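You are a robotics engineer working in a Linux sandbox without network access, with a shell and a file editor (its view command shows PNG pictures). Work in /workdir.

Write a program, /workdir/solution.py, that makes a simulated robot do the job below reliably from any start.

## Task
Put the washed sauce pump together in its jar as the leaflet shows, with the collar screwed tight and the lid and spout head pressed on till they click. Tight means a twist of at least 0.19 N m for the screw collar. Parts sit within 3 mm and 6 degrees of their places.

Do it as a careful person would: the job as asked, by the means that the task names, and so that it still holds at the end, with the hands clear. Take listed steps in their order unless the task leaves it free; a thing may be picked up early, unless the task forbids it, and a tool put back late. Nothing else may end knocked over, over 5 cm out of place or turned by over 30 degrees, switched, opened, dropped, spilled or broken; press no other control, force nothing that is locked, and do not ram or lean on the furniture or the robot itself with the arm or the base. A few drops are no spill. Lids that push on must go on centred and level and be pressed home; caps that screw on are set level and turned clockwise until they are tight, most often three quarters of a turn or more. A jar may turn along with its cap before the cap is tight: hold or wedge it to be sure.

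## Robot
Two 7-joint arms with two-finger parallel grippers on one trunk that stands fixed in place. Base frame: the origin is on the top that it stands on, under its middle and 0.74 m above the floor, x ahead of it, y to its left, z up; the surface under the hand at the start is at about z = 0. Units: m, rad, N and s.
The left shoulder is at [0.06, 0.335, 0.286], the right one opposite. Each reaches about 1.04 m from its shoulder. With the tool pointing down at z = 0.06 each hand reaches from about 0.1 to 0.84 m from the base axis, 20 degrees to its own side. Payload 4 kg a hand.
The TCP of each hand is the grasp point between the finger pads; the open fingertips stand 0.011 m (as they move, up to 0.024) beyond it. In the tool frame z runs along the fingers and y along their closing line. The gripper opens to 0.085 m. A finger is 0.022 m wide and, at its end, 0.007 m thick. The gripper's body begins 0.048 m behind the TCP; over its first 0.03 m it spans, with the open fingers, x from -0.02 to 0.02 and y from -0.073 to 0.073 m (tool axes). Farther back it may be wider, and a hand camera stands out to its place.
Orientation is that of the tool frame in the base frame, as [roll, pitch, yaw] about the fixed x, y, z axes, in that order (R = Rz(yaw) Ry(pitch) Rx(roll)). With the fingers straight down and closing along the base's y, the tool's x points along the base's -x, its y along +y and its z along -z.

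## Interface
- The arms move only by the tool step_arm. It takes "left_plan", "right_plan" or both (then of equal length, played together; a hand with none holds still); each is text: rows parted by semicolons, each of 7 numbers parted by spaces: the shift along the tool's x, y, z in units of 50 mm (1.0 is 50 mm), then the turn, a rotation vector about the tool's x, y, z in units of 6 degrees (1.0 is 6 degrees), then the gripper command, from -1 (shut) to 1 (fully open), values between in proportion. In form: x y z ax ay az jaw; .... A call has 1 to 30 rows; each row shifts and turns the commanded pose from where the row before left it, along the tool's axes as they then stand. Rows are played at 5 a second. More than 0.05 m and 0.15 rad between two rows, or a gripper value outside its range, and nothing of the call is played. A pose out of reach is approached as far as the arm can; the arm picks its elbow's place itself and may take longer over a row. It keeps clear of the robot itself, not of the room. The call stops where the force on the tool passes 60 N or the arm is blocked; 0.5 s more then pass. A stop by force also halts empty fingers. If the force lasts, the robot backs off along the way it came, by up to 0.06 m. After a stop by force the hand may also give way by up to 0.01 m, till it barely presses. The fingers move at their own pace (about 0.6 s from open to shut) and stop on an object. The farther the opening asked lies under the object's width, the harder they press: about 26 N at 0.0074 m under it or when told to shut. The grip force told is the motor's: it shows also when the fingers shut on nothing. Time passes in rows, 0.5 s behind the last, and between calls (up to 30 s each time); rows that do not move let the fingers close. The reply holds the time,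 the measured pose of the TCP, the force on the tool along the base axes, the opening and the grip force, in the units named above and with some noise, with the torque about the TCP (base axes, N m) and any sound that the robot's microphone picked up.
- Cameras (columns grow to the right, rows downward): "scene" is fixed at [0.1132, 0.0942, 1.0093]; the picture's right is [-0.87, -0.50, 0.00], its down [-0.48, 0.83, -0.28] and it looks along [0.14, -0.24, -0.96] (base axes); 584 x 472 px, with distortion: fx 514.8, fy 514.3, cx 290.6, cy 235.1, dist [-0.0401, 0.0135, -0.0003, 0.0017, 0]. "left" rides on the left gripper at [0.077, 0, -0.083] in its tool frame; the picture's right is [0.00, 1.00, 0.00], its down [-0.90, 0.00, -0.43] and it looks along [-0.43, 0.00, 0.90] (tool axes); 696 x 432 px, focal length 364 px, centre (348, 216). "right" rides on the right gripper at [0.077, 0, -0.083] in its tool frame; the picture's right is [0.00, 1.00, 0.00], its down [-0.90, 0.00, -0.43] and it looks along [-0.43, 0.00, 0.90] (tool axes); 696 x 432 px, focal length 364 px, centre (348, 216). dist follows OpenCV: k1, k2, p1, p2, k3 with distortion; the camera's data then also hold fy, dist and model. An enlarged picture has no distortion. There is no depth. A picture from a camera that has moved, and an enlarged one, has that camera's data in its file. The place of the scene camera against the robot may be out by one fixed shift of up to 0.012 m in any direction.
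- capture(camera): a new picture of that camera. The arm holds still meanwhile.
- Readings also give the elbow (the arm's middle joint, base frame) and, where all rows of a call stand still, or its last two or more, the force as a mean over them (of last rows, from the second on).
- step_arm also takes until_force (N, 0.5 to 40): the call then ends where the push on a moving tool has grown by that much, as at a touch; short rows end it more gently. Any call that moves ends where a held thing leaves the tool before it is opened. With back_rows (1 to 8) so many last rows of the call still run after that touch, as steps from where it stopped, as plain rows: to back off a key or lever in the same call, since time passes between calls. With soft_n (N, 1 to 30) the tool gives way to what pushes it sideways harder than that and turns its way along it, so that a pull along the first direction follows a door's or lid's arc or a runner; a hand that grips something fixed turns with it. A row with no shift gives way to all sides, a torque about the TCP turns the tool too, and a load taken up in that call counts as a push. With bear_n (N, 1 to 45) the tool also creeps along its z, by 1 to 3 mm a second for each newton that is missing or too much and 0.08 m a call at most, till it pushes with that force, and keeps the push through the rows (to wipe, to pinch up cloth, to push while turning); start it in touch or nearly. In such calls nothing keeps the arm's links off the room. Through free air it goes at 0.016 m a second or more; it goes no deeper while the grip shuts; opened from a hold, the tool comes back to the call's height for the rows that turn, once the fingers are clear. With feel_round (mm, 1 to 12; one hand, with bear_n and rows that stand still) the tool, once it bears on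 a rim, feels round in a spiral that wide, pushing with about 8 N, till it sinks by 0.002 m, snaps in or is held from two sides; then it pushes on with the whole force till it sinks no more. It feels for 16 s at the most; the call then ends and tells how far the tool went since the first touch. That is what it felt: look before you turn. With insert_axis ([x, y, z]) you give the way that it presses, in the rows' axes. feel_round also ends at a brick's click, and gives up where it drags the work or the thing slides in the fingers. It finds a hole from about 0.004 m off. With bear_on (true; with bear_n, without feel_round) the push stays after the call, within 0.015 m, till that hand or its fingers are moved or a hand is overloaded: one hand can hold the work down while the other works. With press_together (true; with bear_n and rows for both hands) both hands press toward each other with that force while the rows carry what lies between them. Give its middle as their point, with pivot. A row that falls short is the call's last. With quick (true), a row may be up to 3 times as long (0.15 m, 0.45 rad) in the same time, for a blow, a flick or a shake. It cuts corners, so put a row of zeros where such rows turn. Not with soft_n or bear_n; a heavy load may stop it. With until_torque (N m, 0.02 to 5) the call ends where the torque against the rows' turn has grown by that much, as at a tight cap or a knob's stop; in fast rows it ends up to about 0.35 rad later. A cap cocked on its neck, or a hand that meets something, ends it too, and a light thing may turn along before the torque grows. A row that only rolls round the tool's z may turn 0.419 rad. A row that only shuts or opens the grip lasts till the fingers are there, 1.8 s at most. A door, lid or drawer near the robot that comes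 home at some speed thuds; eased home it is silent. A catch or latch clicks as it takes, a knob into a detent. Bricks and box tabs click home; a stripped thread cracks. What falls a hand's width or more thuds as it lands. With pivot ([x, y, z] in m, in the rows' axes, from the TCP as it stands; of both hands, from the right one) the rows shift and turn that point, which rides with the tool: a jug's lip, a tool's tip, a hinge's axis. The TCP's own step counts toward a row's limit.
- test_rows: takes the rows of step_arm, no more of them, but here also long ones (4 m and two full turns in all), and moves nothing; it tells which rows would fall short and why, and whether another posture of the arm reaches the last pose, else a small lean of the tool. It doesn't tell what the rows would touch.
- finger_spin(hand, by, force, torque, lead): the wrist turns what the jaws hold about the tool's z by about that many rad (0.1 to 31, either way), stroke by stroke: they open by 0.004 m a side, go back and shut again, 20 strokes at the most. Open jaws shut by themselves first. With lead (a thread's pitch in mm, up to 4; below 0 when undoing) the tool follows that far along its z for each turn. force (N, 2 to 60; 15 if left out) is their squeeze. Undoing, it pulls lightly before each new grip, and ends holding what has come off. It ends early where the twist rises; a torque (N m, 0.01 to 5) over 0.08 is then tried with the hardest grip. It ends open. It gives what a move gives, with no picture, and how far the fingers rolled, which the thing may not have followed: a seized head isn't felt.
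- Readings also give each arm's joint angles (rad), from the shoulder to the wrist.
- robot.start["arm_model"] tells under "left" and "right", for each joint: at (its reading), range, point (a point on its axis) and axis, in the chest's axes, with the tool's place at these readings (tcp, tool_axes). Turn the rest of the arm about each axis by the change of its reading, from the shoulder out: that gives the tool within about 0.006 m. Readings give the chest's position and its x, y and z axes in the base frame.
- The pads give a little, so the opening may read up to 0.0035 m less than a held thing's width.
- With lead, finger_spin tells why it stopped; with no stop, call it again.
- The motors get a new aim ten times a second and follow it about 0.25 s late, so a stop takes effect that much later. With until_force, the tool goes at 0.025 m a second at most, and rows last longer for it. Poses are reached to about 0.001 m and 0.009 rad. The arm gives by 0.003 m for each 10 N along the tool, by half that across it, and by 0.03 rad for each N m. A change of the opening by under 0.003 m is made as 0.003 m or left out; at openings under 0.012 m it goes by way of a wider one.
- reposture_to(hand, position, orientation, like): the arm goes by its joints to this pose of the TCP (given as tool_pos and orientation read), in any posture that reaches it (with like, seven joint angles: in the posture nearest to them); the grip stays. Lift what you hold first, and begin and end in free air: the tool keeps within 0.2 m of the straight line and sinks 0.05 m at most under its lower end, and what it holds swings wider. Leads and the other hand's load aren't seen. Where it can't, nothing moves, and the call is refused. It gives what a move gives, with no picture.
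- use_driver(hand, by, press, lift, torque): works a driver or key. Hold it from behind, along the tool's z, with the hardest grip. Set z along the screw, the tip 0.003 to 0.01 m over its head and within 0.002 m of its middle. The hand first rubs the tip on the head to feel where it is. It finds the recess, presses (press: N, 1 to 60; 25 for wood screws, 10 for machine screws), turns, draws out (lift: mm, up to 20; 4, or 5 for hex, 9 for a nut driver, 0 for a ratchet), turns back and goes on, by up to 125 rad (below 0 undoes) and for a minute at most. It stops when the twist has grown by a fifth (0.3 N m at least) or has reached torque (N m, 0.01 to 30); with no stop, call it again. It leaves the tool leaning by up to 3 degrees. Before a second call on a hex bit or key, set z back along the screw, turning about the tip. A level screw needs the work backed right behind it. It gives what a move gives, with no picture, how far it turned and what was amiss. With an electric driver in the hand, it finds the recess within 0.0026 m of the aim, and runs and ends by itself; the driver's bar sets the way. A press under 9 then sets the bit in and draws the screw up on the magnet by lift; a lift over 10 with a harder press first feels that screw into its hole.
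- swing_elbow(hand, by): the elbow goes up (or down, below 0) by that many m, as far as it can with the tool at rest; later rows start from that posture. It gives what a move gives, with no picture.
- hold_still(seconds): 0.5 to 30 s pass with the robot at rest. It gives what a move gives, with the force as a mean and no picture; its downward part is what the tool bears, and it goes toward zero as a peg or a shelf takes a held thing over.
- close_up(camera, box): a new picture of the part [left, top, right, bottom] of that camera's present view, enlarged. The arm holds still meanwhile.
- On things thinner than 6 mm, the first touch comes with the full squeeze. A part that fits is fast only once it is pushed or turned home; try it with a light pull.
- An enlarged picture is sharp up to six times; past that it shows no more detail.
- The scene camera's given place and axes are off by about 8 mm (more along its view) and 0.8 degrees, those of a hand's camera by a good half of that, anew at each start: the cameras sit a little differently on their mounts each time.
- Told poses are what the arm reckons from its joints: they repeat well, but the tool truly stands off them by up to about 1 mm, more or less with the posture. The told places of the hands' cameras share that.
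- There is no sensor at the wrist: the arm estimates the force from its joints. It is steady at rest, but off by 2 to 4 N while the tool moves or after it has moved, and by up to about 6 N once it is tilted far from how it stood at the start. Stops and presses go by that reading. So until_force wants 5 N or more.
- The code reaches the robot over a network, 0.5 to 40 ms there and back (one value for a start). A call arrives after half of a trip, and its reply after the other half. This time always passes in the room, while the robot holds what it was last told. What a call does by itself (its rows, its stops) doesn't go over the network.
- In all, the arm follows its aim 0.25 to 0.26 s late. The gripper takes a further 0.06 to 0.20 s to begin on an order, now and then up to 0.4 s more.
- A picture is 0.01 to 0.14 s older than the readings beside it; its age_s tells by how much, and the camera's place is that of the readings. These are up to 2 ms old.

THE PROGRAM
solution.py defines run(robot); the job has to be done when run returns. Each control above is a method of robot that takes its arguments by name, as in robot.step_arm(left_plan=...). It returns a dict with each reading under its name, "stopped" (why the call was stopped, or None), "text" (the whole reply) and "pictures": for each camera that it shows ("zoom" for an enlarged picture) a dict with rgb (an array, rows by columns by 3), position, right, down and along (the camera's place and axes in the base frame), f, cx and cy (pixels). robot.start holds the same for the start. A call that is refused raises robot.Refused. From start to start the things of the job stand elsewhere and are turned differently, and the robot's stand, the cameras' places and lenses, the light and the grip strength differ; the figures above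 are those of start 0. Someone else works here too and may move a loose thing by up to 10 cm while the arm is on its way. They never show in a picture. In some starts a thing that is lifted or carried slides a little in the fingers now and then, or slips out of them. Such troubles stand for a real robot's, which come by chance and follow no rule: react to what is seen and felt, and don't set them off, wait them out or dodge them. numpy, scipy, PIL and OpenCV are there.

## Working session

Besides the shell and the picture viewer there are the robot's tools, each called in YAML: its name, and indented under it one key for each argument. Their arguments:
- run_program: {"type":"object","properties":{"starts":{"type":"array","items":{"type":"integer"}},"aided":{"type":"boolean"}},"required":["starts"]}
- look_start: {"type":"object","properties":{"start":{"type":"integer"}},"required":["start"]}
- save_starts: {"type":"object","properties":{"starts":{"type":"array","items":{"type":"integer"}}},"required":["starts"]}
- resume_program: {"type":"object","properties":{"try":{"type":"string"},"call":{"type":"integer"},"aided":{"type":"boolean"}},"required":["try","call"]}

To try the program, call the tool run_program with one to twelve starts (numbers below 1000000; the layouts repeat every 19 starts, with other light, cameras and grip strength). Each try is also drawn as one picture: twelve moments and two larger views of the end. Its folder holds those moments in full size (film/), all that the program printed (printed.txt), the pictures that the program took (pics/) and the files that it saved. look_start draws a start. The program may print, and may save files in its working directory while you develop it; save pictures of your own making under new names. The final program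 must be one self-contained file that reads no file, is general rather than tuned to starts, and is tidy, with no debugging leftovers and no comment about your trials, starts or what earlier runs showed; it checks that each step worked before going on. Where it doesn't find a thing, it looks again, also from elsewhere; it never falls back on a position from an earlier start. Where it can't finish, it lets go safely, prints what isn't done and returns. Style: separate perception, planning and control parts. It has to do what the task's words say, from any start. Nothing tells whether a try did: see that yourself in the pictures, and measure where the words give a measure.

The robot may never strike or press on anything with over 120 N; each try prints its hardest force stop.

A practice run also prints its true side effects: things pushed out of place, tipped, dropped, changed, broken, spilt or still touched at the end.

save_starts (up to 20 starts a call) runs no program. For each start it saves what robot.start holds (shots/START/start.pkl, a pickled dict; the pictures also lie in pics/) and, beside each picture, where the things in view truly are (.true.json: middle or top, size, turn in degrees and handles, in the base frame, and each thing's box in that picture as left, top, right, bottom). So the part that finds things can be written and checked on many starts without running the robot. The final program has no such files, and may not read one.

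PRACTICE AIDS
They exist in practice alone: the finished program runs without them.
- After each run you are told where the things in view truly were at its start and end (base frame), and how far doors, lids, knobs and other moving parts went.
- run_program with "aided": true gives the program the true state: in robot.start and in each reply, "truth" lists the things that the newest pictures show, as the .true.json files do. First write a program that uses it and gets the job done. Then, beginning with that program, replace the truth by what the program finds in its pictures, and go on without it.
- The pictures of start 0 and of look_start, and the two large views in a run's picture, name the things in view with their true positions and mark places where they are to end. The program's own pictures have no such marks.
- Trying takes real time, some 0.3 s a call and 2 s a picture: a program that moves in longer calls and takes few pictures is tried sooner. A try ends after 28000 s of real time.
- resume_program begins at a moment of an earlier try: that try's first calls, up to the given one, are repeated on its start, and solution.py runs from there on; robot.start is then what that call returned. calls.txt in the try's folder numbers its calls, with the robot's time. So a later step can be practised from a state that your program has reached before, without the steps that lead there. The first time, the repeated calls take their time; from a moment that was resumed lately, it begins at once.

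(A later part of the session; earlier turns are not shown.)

```bash
cd /workdir && cat src/30_edges.py src/35_finding.py
```

```text
# ======================================================================================
# Perception: fitting the shapes to the edges and colours of a picture
# ======================================================================================

EDGE_LEVEL = 4.0        # an edge this many times as strong as the picture's grain counts half
COLOURS = dict(         # least and greatest tint, measured from that of the table
    grey=((-0.8, -0.12), (-0.15, 0.12)), plain=((-0.8, -0.12), (0.3, 0.12)),
    blue=((-9, -9), (-0.7, 9)), yellow=((0, 0.15), (9, 9)), red=((0, -9), (9, -0.15)))


def tint_of(rgb):
    """For each pixel, red against blue and green against both, whatever its brightness."""
    red, green, blue = np.moveaxis(np.log(cv2.GaussianBlur(np.asarray(rgb, np.float32), (0, 0), 1.0) + 8), 2, 0)
    return np.dstack([red - blue, green - (red + blue) / 2])


def sample(image, pixels):
    return cv2.remap(image, np.asarray(pixels, np.float32), None, cv2.INTER_LINEAR)


class View:
    """A picture with the pose of its camera. Screens are the (shape, pose) that may stand in the way."""

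    def __init__(self, picture, pose, table_tint=0.0):
        self.rgb = np.asarray(picture["rgb"], np.float32)
        self.pose, self.screens, self.maps = pose, [], {}
        self.focal = float(picture["f"])
        self.centre = np.array([picture["cx"], picture["cy"]]) - 0.5
        self.size = np.array(self.rgb.shape[1::-1])
        self.tint = tint_of(self.rgb) - table_tint
        image = cv2.GaussianBlur(np.log(self.rgb + 25), (0, 0), 0.9)
        gx, gy = (cv2.Scharr(image, cv2.CV_32F, *order) / 32 for order in ((1, 0), (0, 1)))
        products = np.dstack([(gx * gx).sum(axis=2), (gx * gy).sum(axis=2), (gy * gy).sum(axis=2)])
        grain = np.median(products[..., 0] + products[..., 2])
        self.gradients = products / np.float32(np.clip(grain, 0.003 ** 2, 0.012 ** 2))

    @property
    def eye(self):
        return self.pose[:3, 3]

    def behind(self, screens):
        """The same view with these screens."""
        view = copy(self)
        view.screens = list(screens)
        return view

    def corrected(self, correction):
        """The same view from a camera that sits a little differently on its mount."""
        view = copy(self)
        view.pose = self.pose @ correction
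        return view

    def cleared(self, height):
        """The same view with no edges or colours left where its screens hide a level top."""
        columns, rows = np.meshgrid(*(np.arange(2, size, 4) for size in self.size))
        hidden = self.hidden(self.on_plane(np.column_stack([columns.ravel(), rows.ravel()]), height + MM))
        hidden = cv2.dilate(hidden.reshape(rows.shape).astype(np.uint8), np.ones((3, 3), np.uint8))
        hidden = cv2.resize(hidden, self.size, interpolation=cv2.INTER_NEAREST)[..., None] > 0
        view = self.behind([])
        view.gradients, view.tint, view.maps = self.gradients * ~hidden, np.where(hidden, np.nan, self.tint), {}
        return view

    def pixels(self, local):
        return local[..., :2] / np.maximum(local[..., 2:], 1e-3) * self.focal + self.centre

    def project(self, points):
        return self.pixels(transform(inverse(self.pose), points))

    def project_shifted(self, points, shifts):
        """The pixels of the points, one row for each shift."""
        local = transform(inverse(self.pose), points).astype(np.float32)
        moves = (shifts @ self.pose[:3, :3]).astype(np.float32)
        scale = self.focal / np.maximum(local[:, 2] + moves[:, 2:], 1e-3)
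        return cv2.merge([(local[:, i] + moves[:, i, None]) * scale + float(self.centre[i]) for i in (0, 1)])

    def on_plane(self, pixels, height):
        """Where the rays through these pixels meet a level plane."""
        slopes = (pixels - self.centre) / self.focal
        rays = np.column_stack([slopes, np.ones(len(slopes))]) @ self.pose[:3, :3].T
        return self.eye + rays * (height - self.eye[2]) / np.minimum(rays[:, 2:], -1e-3)

    def pixel_size(self, point):
        return np.linalg.norm(point - self.eye) / self.focal

    def covers(self, points):
        pixels = self.project(points)
        return np.all((pixels > 3) & (pixels < self.size - 4), axis=-1)

    def hidden(self, points):
        return hidden_from(self.eye, points, self.screens)

    def shows(self, points):
        return self.covers(points) & ~self.hidden(points)

    def directions(self, blur):
        """A map of the edges' directions, as doubled angles, spread over blur pixels."""
        if blur not in self.maps:
            xx, xy, yy = np.moveaxis(self.gradients, 2, 0)
            doubled = np.dstack([xx - yy, 2 * xy]) / (xx + yy + EDGE_LEVEL ** 2)[..., None]
            self.maps[blur] = cv2.GaussianBlur(doubled, (0, 0), blur)
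        return self.maps[blur]

    def coloured(self, colour):
        """A map that is 1 where the picture has this colour, -1 where it has another, and 0 where it is cleared."""
        if colour not in self.maps:
            least, greatest = COLOURS[colour]
            within = np.all((self.tint > least) & (self.tint < greatest), axis=2)
            self.maps[colour] = np.where(np.isnan(self.tint[..., 0]), 0, 2 * within - 1).astype(np.float32)
        return self.maps[colour]


def visible_edges(shape, pose, view, spacing):
    """The shape's edges that nothing hides: points in its own frame and normals in the picture."""
    points, tangents = shape.edges(transform(inverse(pose), view.eye), spacing)
    seen = ~view.hidden(transform(pose, points))
    points, tangents = points[seen], tangents[seen]
    along = unit(view.project(transform(pose, points + 1e-4 * tangents)) - view.project(transform(pose, points)))
    return points, along[:, ::-1] * [1, -1]


@dataclass
class Matches:
    """Edge points of a shape and the edges of a picture that lie next to them."""
    view: View
    points: np.ndarray
    normals: np.ndarray
    pixels: np.ndarray
    weights: np.ndarray

    def misses(self, camera_from_shape):
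        """How far each point is from its edge, in m at the point."""
        local = transform(camera_from_shape, self.points)
        return ((self.view.pixels(local) - self.pixels) * self.normals).sum(axis=1) * local[:, 2] / self.view.focal

    def residuals(self, camera_from_shape, scale):
        """Misses whose squares grow slowly beyond the scale, so that stray edges count for little."""
        misses = self.misses(camera_from_shape)
        weights = self.weights * 40 / max(self.weights.sum(), 20)
        return np.sign(misses) * np.sqrt(weights * np.log1p((misses / scale) ** 2))


def match_edges(shape, pose, view, reach, spacing=1.2 * MM):
    """Looks across each visible edge point, reach metres either way, for the picture's nearest clear edge."""
    points, normals = visible_edges(shape, pose, view, spacing)
    covered = view.covers(transform(pose, points))
    points, normals = points[covered], normals[covered]
    if len(points) == 0:
        return Matches(view, points, normals, normals, np.zeros(0))
    span = max(reach / view.pixel_size(transform(pose, points).mean(axis=0)), 1.5)
    offsets = np.arange(-np.ceil(span) - 1, np.ceil(span) + 2)
    start = view.project(transform(pose, points))
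    xx, xy, yy = np.moveaxis(sample(view.gradients, start[:, None] + offsets[:, None] * normals[:, None]), 2, 0)
    nx, ny = normals[:, :1], normals[:, 1:]
    energy = np.maximum(xx * nx * nx + 2 * xy * nx * ny + yy * ny * ny, 0)
    strength = np.sqrt(energy)
    before, middle, after = strength[:, :-2], strength[:, 1:-1], strength[:, 2:]
    clear = (energy / (xx + yy + 1e-6)) ** 4 * energy / (energy + EDGE_LEVEL ** 2)
    merit = clear[:, 1:-1] * ((middle > before) & (middle >= after))
    rows = np.arange(len(points))
    best = np.argmax(merit * np.exp(-0.5 * (offsets[1:-1] / (0.7 * span)) ** 2), axis=1)
    b, m, a = before[rows, best], middle[rows, best], after[rows, best]
    offset = offsets[1:-1][best] + np.clip(0.5 * (a - b) / np.maximum(2 * m - a - b, 1e-6), -0.5, 0.5)
    return Matches(view, points, normals, start + offset[:, None] * normals, merit[rows, best])


@dataclass
class Fit:
    """Where a thing was found, and the share of its visible edges that the picture bears out."""
    pose: np.ndarray
    support: float


def judge(thing, pose, view):
    """How well the view bears out that the thing is at the pose."""
    tolerance = max(0.4 * MM, thing.shape.radius / 100, 1.2 * view.pixel_size(thing.middle(pose)))
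    found = match_edges(thing.shape, pose, view, tolerance)
    close = np.abs(found.misses(inverse(view.pose) @ pose)) < tolerance
    points = transform(pose, thing.shape.surface)
    points = points[view.shows(points)]
    if len(close) < 15 or len(points) == 0:
        return Fit(pose, 0.0)
    colour_share = (sample(view.coloured(thing.colour), view.project(points[:, None])) > 0).mean()
    return Fit(pose, float((found.weights * close).mean() * min(2 * colour_share, 1)))


def refine(thing, pose, view, frame, spread, reach):
    """Moves the thing onto edges within reach. Spread tells how free each shift and turn in the frame is."""
    spread, step, to_camera = np.asarray(spread, float), np.zeros(6), inverse(view.pose)
    for scale in np.geomspace(reach, max(reach / 8, 0.3 * MM), 4):
        found = match_edges(thing.shape, displaced(pose, step * spread, frame), view, scale)

        def residuals(values):
            return [*found.residuals(to_camera @ displaced(pose, values * spread, frame), scale / 2), *values]

        step = least_squares(residuals, step, max_nfev=8).x
    return judge(thing, displaced(pose, step * spread, frame), view)


def edge_scores(thing, pose, view, shifts, blur):
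    """For each shifted copy of the pose, a rough score of its edges that forgives errors of blur metres."""
    points, normals = visible_edges(thing.shape, pose, view, max(2.5 * MM, blur))
    if len(points) < 8:
        return np.zeros(len(shifts))
    blur = max(round(2 * blur / view.pixel_size(thing.middle(pose))) / 2, 1.0)
    doubled = np.stack([normals[:, 0] ** 2 - normals[:, 1] ** 2, 2 * normals[:, 0] * normals[:, 1]], axis=1)
    found = sample(view.directions(blur), view.project_shifted(transform(pose, points), shifts))
    return found.reshape(len(shifts), -1) @ doubled.ravel() / len(points)


def search(thing, pose, view, shifts, blur):
    scores = edge_scores(thing, pose, view, shifts, blur)
    return Fit(shifted(pose, shifts[np.argmax(scores)]), float(scores.max()))


def best_of(fits):
    return max(fits, key=lambda fit: fit.support)


def lattice(reach, step, directions=(AHEAD, LEFT)):
    """Shifts along the directions, as far as reach either way."""
    run = np.arange(-np.ceil(reach / step), np.ceil(reach / step) + 1) * step
    return np.array(list(product(run, repeat=len(directions)))) @ np.array(directions)


def turns_of(thing, pose, step, reach=np.pi):
    """The pose and its turns about the vertical that differ by step metres at the thing's rim."""
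    period = 2 * np.pi if abs(pose[2, 2]) < 0.9 else thing.period
    rim = np.linalg.norm((transform(pose, thing.shape.surface) - thing.middle(pose))[:, :2], axis=1).max()
    reach = min(reach, period / 2)
    count = int(np.ceil(reach * rim / step))
    angles = np.linspace(-reach, reach, 2 * count + 1)[int(0 < period == 2 * reach):]
    return [turned(pose, angle, thing.middle(pose)) for angle in angles]
def glance(thing, pose, views, shifts):
    """Like search, over several wide views, where it also counts that the thing stands out by its colour."""
    totals, counts = np.zeros((2, len(shifts)))
    for view in views:
        pixels = view.project_shifted(transform(pose, thing.shape.samples), shifts)
        inside = sample(view.coloured(thing.colour), pixels)
        shares = (inside != 0).mean(axis=1)
        counts += shares
        likely = (inside > 0).mean(axis=1) > 0.1 + 0.25 * shares
        if likely.any():
            around = sample(view.coloured(thing.colour), 2 * pixels[likely] - pixels[likely].mean(axis=1)[:, None])
            totals[likely] += ((around < 0).mean(axis=1) - (inside[likely] < 0).mean(axis=1)) / 2 * shares[likely]
            totals[likely] += edge_scores(thing, pose, view, shifts[likely], 0.6 * thing.coarse_step)
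    scores = totals / (counts + 0.5)
    return Fit(shifted(pose, shifts[np.argmax(scores)]), float(scores.max()))


def rate(thing, pose, views):
    """How well wide views, taken together, bear out that the thing is near the pose. None if they cannot tell."""
    shares = np.array([view.shows(transform(pose, thing.shape.samples)).mean() for view in views])
    clearest = [i for i in np.argsort(-shares)[:3] if shares[i] > 0.4]
    if shares[clearest].sum() < 0.75:
        return None
    fits = [fit_resting(thing, pose, views[i], 8 * MM) for i in clearest]
    looks = [glance(thing, fit.pose, [views[i]], np.zeros((1, 3))).support for i, fit in zip(clearest, fits)]
    return Fit(best_of(fits).pose, float(np.mean([fit.support for fit in fits]) + np.mean(looks)) / 2)


def scan(thing, lies, views, region, height=0.0):
    """The places, the best first, where wide views show the thing in one of these lies on a level top."""
    tile, places, cleared = 0.12, [], [view.cleared(height) for view in views]
    shifts = lattice(tile / 2, thing.coarse_step)
    poses = [pose for lie in lies for pose in turns_of(thing, raised(lie, height), 2.5 * thing.coarse_step,
                                                     thing.swing)]
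    for x, y in product(*(np.arange(low, high, tile) + tile / 2 for low, high in region)):
        points = thing.middle(poses[0]) + (x, y, 0) + shifts
        near = [view for view in cleared if view.covers(points).any()]
        if any(sample(view.coloured(thing.colour), view.project(points[None])).max() > 0 for view in near):
            places += [glance(thing, shifted(pose, (x, y, 0)), near, shifts) for pose in poses]
    return distinct(thing, filter(None, (rate(thing, fit.pose, views) for fit in distinct(thing, places)[:4])))


def distinct(thing, fits):
    """The fits, the best first, without those that lie right next to a better one."""
    kept = []
    for fit in sorted(fits, key=lambda fit: -fit.support):
        middle = thing.middle(fit.pose)
        if fit.support > 0 and all(np.linalg.norm(middle - thing.middle(other.pose)) > 0.01 for other in kept):
            kept.append(fit)
    return kept


def fit_resting(thing, guess, view, reach):
    """The best fit, within reach of the guess, of a thing that rests on a level top."""
    step = max(reach / 8, MM)
    swing = np.pi if thing.shape.radius < 0.04 else 1.5 * reach / thing.shape.radius
    rough = best_of(search(thing, pose, view, lattice(reach, step), step)
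                    for pose in turns_of(thing, guess, 3 * step, swing)).pose
    frame = make_pose(thing.middle(rough), rough[:3, :3])
    if is_standing(rough):
        return refine(thing, rough, view, frame, (0.01, 0.01, 0.4 * MM, 0.003, 0.003, 0.5), 2 * step)
    return refine(thing, rough, view, frame, (0.005, 0.005, 0.005, 0.1, 0.1, 0.5), 2 * step)


def fit_held(thing, guess, view, pads):
    """The best fit of a thing that may have slid down or swung between the pads, whose frame is given."""
    slides = np.outer(np.arange(-4, 21) * MM, -guess[:3, 2])
    swung = [displaced(guess, (0, 0, 0, 0, angle, 0), pads) for angle in np.linspace(-0.2, 0.2, 17)]
    rough = best_of(search(thing, pose, view, slides, MM) for pose in swung).pose
    return best_of(refine(thing, pose, view, pads, (0.7 * MM, 0.5 * MM, 5 * MM, 0.01, 0.05, 0.03), 2 * MM)
                   for pose in (guess, rough))


def fit_threaded(thing, guess, view, rise):
    """The best fit of a thing that stands on the upright axis of the guess, up to rise above it."""
    poses = [raised(pose, height) for pose in turns_of(thing, guess, 6 * MM, np.pi * (thing.shape.radius < 0.04))
             for height in np.arange(0, rise, 2 * MM)]
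    rough = best_of(search(thing, pose, view, lattice(MM, MM), MM) for pose in poses).pose
    return refine(thing, rough, view, make_pose(thing.top(rough)), (0.5 * MM, 0.5 * MM, 5 * MM, 0.02, 0.02, 0.2), 2 * MM)


def covers_dark(barrel, view, radius, height):
    """Whether something bright hides this circle of the barrel's black valve seat, in a view down its bore."""
    def brightness(radius, height):
        circle = np.array([radius * heading(angle) + height * UP for angle in np.linspace(0, 2 * np.pi, 48)])
        return np.median(sample(view.rgb, view.project(transform(barrel, circle))[None]))

    return brightness(radius, height) > 0.7 * brightness(0.013, 0.1)


def calibrate(thing, guess, views):
    """The correction of a camera's mount, and the pose of a thing on the table, that explain all its views."""
    spread = np.array([0.005, 0.005, 0.005, 0.008, 0.008, 0.008, 0.02, 0.02, 0.0005, 0.002, 0.002, 0.1])

    def unpack(values):
        steps = values * spread
        return make_pose(steps[:3], turn(steps[3:6])), displaced(guess, steps[6:], guess)

    def residuals(values):
        correction, pose = unpack(values)
        return np.concatenate([found.residuals(inverse(view.pose @ correction) @ pose, scale / 2)
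                               for view, found in zip(views, matches)] + [values])

    values, matches, shifts = np.zeros(12), [], lattice(0.024, 3 * MM, np.eye(3))
    for view in views:
        rough = best_of(search(thing, pose, view, shifts, 2.5 * MM) for pose in turns_of(thing, guess, 5 * MM, 0.05))
        alone = refine(thing, rough.pose, view, rough.pose, (0.02, 0.02, 0.02, 0.015, 0.015, 0.1), 4 * MM)
        matches.append(match_edges(thing.shape, alone.pose, view, MM))
    for scale, reach in zip(np.array([10, 3, 1.5, 0.8, 0.4]) * MM, np.array([3, 1.5, 0.8, 0.4, 0.4]) * MM):
        values = least_squares(residuals, values, max_nfev=10).x
        correction, pose = unpack(values)
        matches = [match_edges(thing.shape, pose, view.corrected(correction), reach) for view in views]
    return correction, Fit(pose, float(np.median([judge(thing, pose, view.corrected(correction)).support
                                                  for view in views])))


def face_label(jar, views):
    """The jar's pose, turned by quarters so that its -y wall is the one with the most print on it."""
    across, up = np.meshgrid(np.arange(-36, 36, 0.5) * MM, np.arange(47, 60) * MM)
    wall = np.column_stack([across.ravel(), np.full(across.size, -0.0603), up.ravel()])

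    def print_on(pose):
        points, amounts = transform(pose, wall), []
        for view in views:
            if unit(view.eye - points.mean(axis=0)) @ -pose[:3, 1] > 0.1 and view.shows(points).all():
                shades = np.log(sample(view.rgb, view.project(points).reshape(*up.shape, 2))[..., 1] + 10)
                amounts.append(cv2.morphologyEx(shades, cv2.MORPH_BLACKHAT, np.ones((1, 13), np.uint8)).mean())
        return np.median(amounts) if amounts else 0.025

    return max((turned(jar, quarter * np.pi / 2) for quarter in range(4)), key=print_on)


class Camera:
    """The camera on one hand. Its pose follows from that of the tool, read at rest."""

    def __init__(self, robot, arm):
        self.robot, self.arm, self.calibrated = robot, arm, False
        picture = robot.start["pictures"][arm.side]
        axes = Rotation.from_matrix(np.column_stack([picture[axis] for axis in ("right", "down", "along")]))
        self.mount = inverse(arm.pose) @ make_pose(picture["position"], axes.as_matrix())
        self.lens = View(picture, np.eye(4))

    def capture(self):
        self.arm.settle()
        return self.robot.capture(camera=self.arm.side)["pictures"][self.arm.side]

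    @cached_property
    def table_tint(self):
        """How the table under the hand looks to this camera."""
        view = View(self.capture(), self.arm.pose @ self.mount)
        table = lattice(0.15, 0.01) + self.arm.pose[:3, 3] * (1, 1, 0)
        return np.median(sample(view.tint, view.project(table[None, view.covers(table)]))[0], axis=0)

    def look(self):
        return View(self.capture(), self.arm.pose @ self.mount, self.table_tint)

    def zoom(self, points, margin):
        """An enlarged view of the points, with margin metres to spare around them."""
        self.arm.settle()
        pose = self.arm.pose @ self.mount
        local = transform(inverse(pose), points)
        pixels, spare = self.lens.project(local), margin / self.lens.pixel_size(local.mean(axis=0))
        low, high = np.clip([pixels.min(axis=0) - spare, pixels.max(axis=0) + spare], 0, self.lens.size)
        size = self.lens.size * max(*(high - low) / self.lens.size, 1 / 6)
        corner = np.clip((low + high - size) / 2, 0, self.lens.size - size)
        box = [int(value) for value in (*corner, *(corner + size))]
        return View(self.robot.close_up(camera=self.arm.side, box=box)["pictures"]["zoom"], pose, self.table_tint)
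```

```bash
cd /workdir && cat src/50_planning.py dev/hook.py dev/spy.py dev/show.py
```

```text
# ======================================================================================
# Planning: where the hands can go, and how a part is best taken and put down
# ======================================================================================

SIDES = dict(left=1, right=-1)
UPPER_ARM, FOREARM, WRIST = 0.4207, 0.3144, 0.3095
JOINT_SIGNS = dict(left=np.array([-1, 1, 1, 1, 1, 1, 1]), right=np.array([1, 1, -1, 1, -1, 1, -1]))
TRAVEL_HEIGHT = 0.32    # an empty hand passes over everything at this height
PAD = 0.008             # a part is held this far behind the fingertips
YAWS = np.arange(24) * np.pi / 12


def joints_for(side, pose):
    """The joint angles that bring the tool to the pose with the elbow up."""
    span = pose[:3, 3] - WRIST * pose[:3, 2] - (0.06, 0.3354 * SIDES[side], 0.2859)
    swing = np.arctan2(span[1], span[0])
    elbow = np.arccos(np.clip((span @ span - UPPER_ARM ** 2 - FOREARM ** 2) / (2 * UPPER_ARM * FOREARM), -1, 1))
    lean = np.arctan2(np.hypot(*span[:2]), span[2])
    lean -= np.arctan2(FOREARM * np.sin(elbow), UPPER_ARM + FOREARM * np.cos(elbow))
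    wrist = turn([0, -lean - elbow, 0]) @ turn([0, 0, -swing]) @ pose[:3, :3] @ np.diag([-1, -1, 1])
    twist = wrap(np.arctan2(wrist[1, 2], wrist[0, 2]), np.pi)
    wrist = turn([0, 0, -twist]) @ wrist
    bend, roll = np.arctan2(wrist[0, 2], wrist[2, 2]), np.arctan2(wrist[1, 0], wrist[1, 1])
    return np.array([swing, lean, 0, elbow, twist, bend, roll]) * JOINT_SIGNS[side]


def leeway(side, pose):
    """How far the joints are from their limits at the pose; below 0 it is out of reach."""
    swing, _, _, elbow, twist, bend, roll = np.abs(joints_for(side, pose))
    return min(elbow - 0.3, 2.53 - elbow, 2.04 - bend, 2.9 - roll, 1.3 - twist, 2.2 - swing)


def strain(side, pose):
    """A cost for working at the pose and straight above it; infinite where the arm cannot."""
    least = min(leeway(side, pose), leeway(side, overhead(pose)))
    outward = SIDES[side] * transform(pose, [(0, 0, 0), (0, 0, -WRIST)])[:, 1]
    if least < 0.04 or outward.min() < -0.28 or outward[1] > 0.64:      # the other hand and the wall are there
        return np.inf
    return 3 * max(0.2 - least, 0) + 0.12 * abs(joints_for(side, pose)[6]) + 3 * max(-outward[0], 0)


def overhead(pose):
    return raised(pose, max(TRAVEL_HEIGHT - pose[2, 3], 0))


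def clearance(pose, boxes, obstacles):
    """The least gap, up to 3 cm, between boxes that ride on the tool and the obstacles, which are points."""
    local = transform(inverse(pose), obstacles)
    around = Box(np.min([box.low for box in boxes], axis=0), np.max([box.high for box in boxes], axis=0))
    local = local[around.gap(local) < 0.03]
    return min(box.gap(local).min(initial=0.03) for box in boxes)


def lowest_point(pose, boxes):
    return transform(pose, np.vstack([box.corners for box in boxes]))[:, 2].min()


def lookouts(side, far=False):
    """Poses from which a hand's camera sees its half of the table; the first is where the hand waits."""
    places = [(0.33, 0.44, -90, 0), (0.33, 0.2, -90, 0), (0.33, 0.0, -90, 0), (0.33, 0.1, 0, 15)]
    if far:
        places += [(0.34, 0.3, 90, 0), (0.48, 0.45, 60, 0), (0.26, 0.55, 180, 0), (0.3, 0.12, 180, 0)]
    sign = SIDES[side]
    return [tool_pose((x, sign * y, 0.38), sign * np.radians(yaw), np.radians(pitch)) for x, y, yaw, pitch in places]


def calibration_poses(side, jar):
    """Poses that show the jar from all round, from near by and from farther off."""
    facing = np.arctan2(jar[1, 3] - 0.3354 * SIDES[side], jar[0, 3] - 0.06) + np.pi
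    rolls = np.array([-2.35, -0.8, 0.8, 2.35]) * SIDES[side]
    far = [tool_pose(jar[:3, 3] + TRAVEL_HEIGHT * UP - 0.1 * heading(yaw), yaw) for yaw in facing + rolls]
    near = [tool_pose(jar[:3, 3] + 0.17 * UP, yaw) for yaw in facing - rolls]
    return [pose for pose in far + near if leeway(side, pose) > 0]


def viewpoint(side, joints, points, screens, obstacles):
    """A pose high over the points from which the hand's camera sees them well, near the present joints; or None."""
    target, hand = points.mean(axis=0), hand_boxes(0.085)

    def cost(pose):
        if leeway(side, pose) < 0.04 or clearance(pose, hand, obstacles) < 0.025:
            return np.inf
        hidden = hidden_from(transform(pose, HAND_CAMERA), points, screens).mean()
        return 10 * hidden + 6 * (1 + pose[2, 2]) + 0.2 * np.abs(joints_for(side, pose) - joints).max()

    poses = [tool_pose(target + (TRAVEL_HEIGHT - target[2]) * (UP - np.tan(pitch) * heading(yaw)), yaw, pitch)
             for yaw in YAWS[::2] for pitch in (0, 0.3, 0.6)]
    best = min(poses, key=cost)
    return best if np.isfinite(cost(best)) else None


def fingers_down(side, joints, point, spot):
    """The pose with the fingers straight down, near the present joint angles, that has a spot of the tool at a point."""
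    poses = [tool_pose(point, yaw) @ make_pose(-spot) for yaw in YAWS]
    best = min(poses, key=lambda pose: strain(side, pose) + 0.3 * abs(joints_for(side, pose)[6] - joints[6]))
    if np.isinf(strain(side, best)):
        raise Trouble("the hand cannot stand straight over it")
    return best


@dataclass
class Grasp:
    """A way to take a part: the hand, its pose, the width that it closes on and how wide it comes."""
    side: str
    tool: np.ndarray
    width: float
    opening: float
    cost: float


def grasps(part, pose, obstacles):
    """The ways to take the part from above where it lies, the cheapest first."""
    body, axis = transform(pose, part.thing.shape.surface), pose[:3, 2]
    if is_standing(pose):
        width, centre = part.width, transform(pose, (part.hold + PAD) * UP)
        lean, floor, pitches = turn_onto(UP, axis), centre[2] - PAD, (0, 0.2, 0.35, 0.5, -0.2, -0.35)
    elif part.waist:
        width, centre = part.waist[0], transform(pose, part.waist[1] * UP)
        lean, floor, pitches = np.eye(3), body[:, 2].min() + 2 * MM, np.linspace(-0.78, 0.78, 7)
    else:
        return []
    yaws = YAWS if abs(axis[2]) > 0.7 else np.arctan2(axis[1], axis[0]) + np.array([0, np.pi])
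    fingers, found = hand_boxes(width)[4:], []
    for yaw, pitch in product(yaws, pitches):
        tool = make_pose(centre, lean @ tool_pose(centre, yaw, pitch)[:3, :3])
        tool = shifted(tool, (PAD - fingertip(width)) * tool[:3, 2])
        tool = raised(tool, max(floor - lowest_point(tool, fingers), 0))
        strains = {side: strain(side, tool) for side in SIDES}
        if np.isinf(min(strains.values())) or clearance(tool, hand_boxes(width + 8 * MM), body) < 1.5 * MM:
            continue
        for spare in (0.02, 0.01):
            hand = hand_boxes(width + spare)
            gap = min(clearance(raised(tool, height), hand, obstacles) for height in (0, 0.03, 0.06, 0.1))
            if gap > 2 * MM and lowest_point(tool, hand[:4]) > 8 * MM:
                cost = 3 * abs(pitch) + 0.5 * (pitch < 0) + 200 * max(0.012 - gap, 0) + 100 * (0.02 - spare)
                found += [Grasp(side, tool, width, width + spare, cost + strains[side]) for side in SIDES]
    return sorted((grasp for grasp in found if np.isfinite(grasp.cost)), key=lambda grasp: grasp.cost)


def plan_transfer(part, pose, goals_for, obstacles, lift=0.0):
    """The cheapest grasp, and the tool's pose at the goal. goals_for(grasp) gives (the part's pose, a cost).

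    The hand has to be free from lift above the goal upwards.
    """
    best, least = None, np.inf
    for grasp in grasps(part, pose, obstacles):
        hand = hand_boxes(grasp.opening)
        for goal, cost in goals_for(grasp) if grasp.cost < least else ():
            tool = goal @ inverse(pose) @ grasp.tool
            drop = max(2 * MM - lowest_point(tool, hand), 0)
            cost += grasp.cost + 100 * drop
            if cost < least and drop < 0.015:
                tool = raised(tool, drop)
                cost += strain(grasp.side, tool)
                cost += 0.2 * abs(joints_for(grasp.side, tool)[6] - joints_for(grasp.side, grasp.tool)[6])
                if cost < least and all(clearance(raised(tool, lift + height), hand, obstacles) > 5 * MM
                                        for height in (0, 0.05, 0.1)):
                    best, least = (grasp, tool), cost
    if best is None:
        raise Trouble("neither hand can take it where it lies")
    return best


def plan_insertion(part, pose, jar, top, obstacles):
    """A transfer to the jar, whose parts so far reach up to top. The spout is to point over the label."""
    height = max(part.seat, top - part.hold)
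    quarters = [turned(raised(jar, height), quarter * np.pi / 2) for quarter in range(4)]
    if part.name == "spout":
        goals = zip(quarters, (0, 6, 6, 6))
    elif part.name == "lid":
        goals = zip(quarters, (0, 0, 0, 0))
    else:
        goals = ((upright(*jar[:2, 3], height, yaw), 0) for yaw in YAWS[::2])
    goals = list(goals)
    return plan_transfer(part, pose, lambda grasp: goals, obstacles, lift=0.02)


def free_spots(part, pose, obstacles):
    """Places on the table with room for the part and the fingers, the nearest first."""
    spots = [spot for spot in product(np.arange(0.24, 0.5, 0.06), np.arange(-0.42, 0.43, 0.06))
             if np.linalg.norm(obstacles[:, :2] - spot, axis=1).min() > 0.04 + part.thing.shape.radius / 2]
    return sorted(spots, key=lambda spot: np.linalg.norm(pose[:2, 3] - spot))


def plan_righting(part, pose, obstacles):
    """A transfer that stands a fallen part up on a free spot, or that lays an overturned one on its side."""
    spots = free_spots(part, pose, obstacles)

    def goals_for(grasp):
        if abs(pose[2, 2]) < 0.7:
            turns = [turn_onto(pose[:3, 2], UP)]
        else:
            turns = [turn(sign * np.pi / 2 * grasp.tool[:3, 1]) for sign in (-1, 1)]
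        for rotation in turns:
            lie, lean = part.thing.shape.resting(rotation @ pose[:3, :3]), np.arccos(-rotation[2] @ grasp.tool[:3, 2])
            for spot, yaw in product(spots[:8] + spots[8::4], YAWS[::2]):
                yield upright(*spot, 0, yaw) @ lie, 2 * lean ** 2 + 3 * np.linalg.norm(pose[:2, 3] - spot)

    return plan_transfer(part, pose, goals_for, obstacles)


def route(side, start, end, boxes, obstacles):
    """Poses that lead from over the start to over the end at the lowest safe height, or None."""
    twist = wrap(np.arctan2(*end[1::-1, 1]) - np.arctan2(*start[1::-1, 1]))
    for spin in (twist, twist - np.copysign(2 * np.pi, twist)):
        for height in np.arange(max(start[2, 3], end[2, 3]), 0.45, 0.015):
            first, last = raised(start, height - start[2, 3]), turned(raised(end, height - end[2, 3]), -spin)
            count = int(max(distance(first, last) / 0.015, (angle_between(first, last) + abs(spin)) / 0.12)) + 2
            path = [turned(blend(first, last, share), share * spin) for share in np.linspace(0, 1, count)]
            if any(leeway(side, pose) < 0 for pose in path):
                break
            if all(clearance(pose, boxes, obstacles) > 0.025 for pose in path):
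                return path
    return None


def lowest_release(tool, hand, obstacles, reach):
    """How far, up to reach, the tool can sink from this pose before the hand comes too near anything."""
    for depth in np.arange(0, reach, MM):
        if clearance(raised(tool, -depth - MM), hand, obstacles) < 1.5 * MM:
            return depth
    return reach
# ---- development hooks: logging and comparison with the truth ----
import traceback
_S={}; EMPTY_LOOK=True
def _tr(name):
    R=_S['robot']; t=R.T.get(name)
    return t
def _err(name,pose):
    t=_tr(name)
    if t is None or pose is None: return ''
    th=THINGS[name]; c=th.middle(pose)
    if name=='leaflet': c=transform(pose,[0.0965,0,0.1325])
    e=(c-np.array(t['centre']))*1e3; s=f" err {e[0]:.1f} {e[1]:.1f} {e[2]:.1f} tilt {np.degrees(tilt_of(pose)):.1f}/{t['tilt']}"
    if th.period and name!='spring': s+=f" dyaw {np.degrees(wrap(yaw_of(pose)-np.radians(t['yaw']+(90 if name=='leaflet' else 0)),th.period)):.1f}"
    return s
def _name(thing): return next(n for n,t in THINGS.items() if t is thing)
_depth=[0]; _recs=[]
def _keep(kind,name,view,pose,fit,extra=None):
    sc=[(next((n for n,t in THINGS.items() if t.shape is sh or t.bulk is sh),'fix' if sh in(POST,TRUNK) else 'hand'),p) for sh,p in view.screens]
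    _recs.append(dict(kind=kind,name=name,pic=getattr(view,'pic',None),pose=view.pose,f=view.focal,c=view.centre+.5,tt=getattr(view,'tt',0),screens=sc,opening=getattr(view,'opening',None),guess=pose,fit=(fit.pose,fit.support) if fit else None,truth=_tr(name) if name else None,extra=extra))
def _wrap_fit(fn):
    def f(thing,guess,view,*a):
        _depth[0]+=1; t0=_time.process_time()
        try: r=fn(thing,guess,view,*a)
        finally: _depth[0]-=1
        if not _depth[0]:
            n=_name(thing); d=(thing.middle(r.pose)-thing.middle(guess))*1e3
            log(f"   F {fn.__name__} {n} pic {view.pic} sup {r.support:.2f} d {d[0]:.1f} {d[1]:.1f} {d[2]:.1f}{_err(n,r.pose)} cpu {_time.process_time()-t0:.1f}")
            _keep(fn.__name__,n,view,guess,r,a)
        return r
    return f
def _wrap_quiet(fn,show):
    def f(*a):
        _depth[0]+=1; t0=_time.process_time()
        try: r=fn(*a)
        finally: _depth[0]-=1
        if not _depth[0]: log('   F',fn.__name__,show(a,r),f'cpu {_time.process_time()-t0:.1f}')
        return r
    return f
fit_resting=_wrap_fit(fit_resting); fit_held=_wrap_fit(fit_held); fit_threaded=_wrap_fit(fit_threaded)
scan=_wrap_quiet(scan,lambda a,r:f"{_name(a[0])} views {len(a[2])} "+' ; '.join(f'{x.support:.2f}'+(_err(_name(a[0]),x.pose) or str(x.pose[:3,3])) for x in r[:2]))
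rate=_wrap_quiet(rate,lambda a,r:f"{_name(a[0])} "+(f'{r.support:.2f}' if r else '-'))
calibrate=_wrap_quiet(calibrate,lambda a,r:f"n {len(a[2])} sup {r[1].support:.2f} shift {r[0][:3,3]*1e3} rot {rotvec_of(r[0][:3,:3])*1e3}{_err('jar',r[1].pose)}")
_cal=calibrate
def calibrate(thing,guess,views):
    r=_cal(thing,guess,views)
    for v in views: _keep('calib','jar',v.corrected(r[0]),guess,r[1],r[0])
    return r
face_label=_wrap_quiet(face_label,lambda a,r:f"yaw {np.degrees(yaw_of(r)):.1f} true {(_tr('jar') or {}).get('yaw')}")
_plan=lambda a,r:f"{a[0].name} {r[0].side} pitch {np.arccos(min(-r[0].tool[2,2],1)):.2f}/{np.arccos(min(-r[1][2,2],1)):.2f} cost {r[0].cost:.2f} open {r[0].opening:.3f} to {r[1][:3,3]}"
plan_insertion=_wrap_quiet(plan_insertion,_plan); plan_righting=_wrap_quiet(plan_righting,_plan)
_cd=covers_dark
def covers_dark(barrel,view,radius,height):
    def b(radius,height):
        circle=np.array([radius*heading(a)+height*UP for a in np.linspace(0,2*np.pi,48)]); return np.median(sample(view.rgb,view.project(transform(barrel,circle))[None]))
    log(f'   F bore pic {view.pic} ball {b(.004,.006)/b(.013,.1):.2f} spring {b(.0113,.026)/b(.013,.1):.2f}'); _keep('bore','barrel',view,barrel,None)
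    return _cd(barrel,view,radius,height)
_pf=Bench.past_fingers
def _past(self,view):
    view.pic=_S['robot'].npic; view.opening=self.arm.opening; view.tt=self.cameras[self.side].table_tint; v=_pf(self,view)
    if abs(view.focal-self.cameras[self.side].lens.focal)<1: _keep('wide',None,v,None,None,dict(_S['robot'].T))
    return v
Bench.past_fingers=_past
_inst=Assembly.install
def _install(self,part):
    log('==',part.name,f'real {_time.time()-_S["t0"]:.0f} cpu {_time.process_time():.0f}'); _S['robot'].watch=[part.name]; _S['asm']=self
    if part.name=='ball' and EMPTY_LOOK:
        keep=self.bench.poses.get('ball'); self.bench.poses['ball']=self.bench.poses['barrel']; log('EMPTY',self.is_threaded(part)); self.bench.poses['ball']=keep
    return _inst(self,part)
Assembly.install=_install
_print=print
def print(*a):
    log('!!',*a)
    if 'is in' not in str(a[0]): _print(*a)
_run=run
def run(robot):
    _S['robot']=R=Spy(robot); _S['t0']=_time.time(); log('== survey')
    try: _run(R)
    except Exception: _print(traceback.format_exc()[-900:]); log(traceback.format_exc())
    log('== end',f'real {_time.time()-_S["t0"]:.0f} cpu {_time.process_time():.0f}')
    pickle.dump(_recs,open('fits.pkl','wb'))
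import pickle, time as _time
np.set_printoptions(precision=4, suppress=True, linewidth=200)
NAMES={'sauce jar':'jar','pump barrel':'barrel','valve ball':'ball','pump spring':'spring','pump plunger':'plunger','guide bush':'bush','portion ring':'ring','jar lid':'lid','screw collar':'collar','spout head':'spout','ball rest':'rest','leaflet':'leaflet'}
LOG=open('log.txt','w')
def log(*a): LOG.write(' '.join(map(str,a))+'\n'); LOG.flush()
class Spy:
    """Logs every call."""
    def __init__(s,robot):
        s._r=robot; s.start=robot.start; s.Refused=robot.Refused; s.T={}; s.n=0; s.npic=0; s.watch=[]; s.note(robot.start); s.t=0; s.h=None; s.side='left'
    def note(s,r):
        t=r.get('truth')
        if t is None: return
        if isinstance(t,dict): t=t.get('things',t)
        for x in t:
            n=NAMES[x['name']]; o=s.T.get(n); s.T[n]=x
            if o and n not in s.watch and (np.linalg.norm(np.subtract(o['centre'],x['centre']))>0.0015 or abs(o['tilt']-x['tilt'])>1 or (n in('jar','lid','spout','collar') and abs(o['yaw']-x['yaw'])>1)):
                log('      ** moved',n,o['centre'],o['yaw'],o['tilt'],'->',x['centre'],x['yaw'],x['tilt'])
    def inhand(s,r):
        n=s.watch[0]; t=r.get('truth'); side=getattr(s,'side','left')
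        if t is None: return
        if isinstance(t,dict): t=t.get('things',t)
        t=[x for x in t if NAMES[x['name']]==n]
        if not t: return
        t=t[0]; o=s.T.get(n)
        if r[side+'_grasp_force']>5 and r[side+'_opening']>0.004:
            R=Rotation.from_euler('xyz',r[side+'_orientation']).as_matrix(); h=R.T@(np.array(t['centre'])-r[side+'_tool_pos'])*1e3
            if getattr(s,'h',None) is not None and (np.linalg.norm(h-s.h[0])>1.9 or (abs(t['tilt']-s.h[1])>1 and n!='ball')): log('      ** slid',n,np.round(h-s.h[0],1),'tilt',s.h[1],t['tilt'],'Fz',r[side+'_force'][2],'z',r[side+'_tool_pos'][2]); s.h=None
            if getattr(s,'h',None) is None: s.h=(h,t['tilt'])
        else:
            s.h=None
            if o and np.linalg.norm(np.subtract(o['centre'],t['centre'])[:2])>0.0025: log('      ** shifted',n,o['centre'],o['yaw'],'->',t['centre'],t['yaw'],t['tilt'],'tool',r[side+'_tool_pos'])
    def __getattr__(s,name):
        def call(**kw):
            s.n+=1
            r=getattr(s._r,name)(**kw)
            if s.watch and name in('step_arm','reposture_to'): s.inhand(r)
            side=kw.get('hand') or ('left' if 'left_plan' in kw else 'right' if 'right_plan' in kw else None)
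            if side: s.side=side
            side=getattr(s,'side','left')
            if name not in('capture','close_up','test_rows'):
                extra=[l for l in r['text'].split('\n') if not l.startswith(('left_','right_','chest','time','left joints','right joints','stopped in','head pan'))]
                opts={k:v for k,v in kw.items() if k not in('left_plan','right_plan','hand','position','orientation','like','seconds')}
                f=lambda v,k=1,d=1:' '.join(f'{x*k:.{d}f}' for x in v)
                tr=' '.join(f"{n}:{f(s.T[n]['centre'],1e3,0)} y{s.T[n]['yaw']:.0f} t{s.T[n]['tilt']}" for n in s.watch if n in s.T)
                s.note(r)
                tr=' '.join(f"{n}:{f(s.T[n]['centre'],1e3,0)} y{s.T[n]['yaw']:.0f} t{s.T[n]['tilt']}" for n in s.watch if n in s.T)
                log(f"  {s.n} {name[:4]} {side[0]} t{r['time']:.1f} p {f(r[side+'_tool_pos'],1e3)} F {f(r[side+'_force'])} Tz {r[side+'_ft_torque'][2]:.3f} w {r[side+'_opening']*1e3:.1f} g {r[side+'_grasp_force']:.0f}",opts or '',tr,'STOP '+('touch' if 'changed by as much' in r['stopped'] else r['stopped'][:110]) if r['stopped'] else '',' | '.join(extra))
            else: s.note(r); s.npic=s.n
            return r
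        return call
import sys,re,glob
# show.py run start [section-regex] [line-regex]
f=glob.glob(f'/workdir/runs/*{sys.argv[1]}_start{sys.argv[2]}/log.txt')[0]
sec=sys.argv[3] if len(sys.argv)>3 else '.'; pat=sys.argv[4] if len(sys.argv)>4 else '.'
on=sec=='.'
for l in open(f):
    if l.startswith('=='): on=bool(re.search(sec,l))
    l=re.sub(r"(left|right) joints allow a turn about the tool's z of: \[[^\]]*\]( \| )?",'',l.rstrip())
    l=re.sub(r"stopped in row \d+ \((left|right) hand\): the force on the tool changed by as much as was asked;[^|]*",'touch ',l)
    if on and (re.search(pat,l) or l.startswith('==')): print(l[:330])
```

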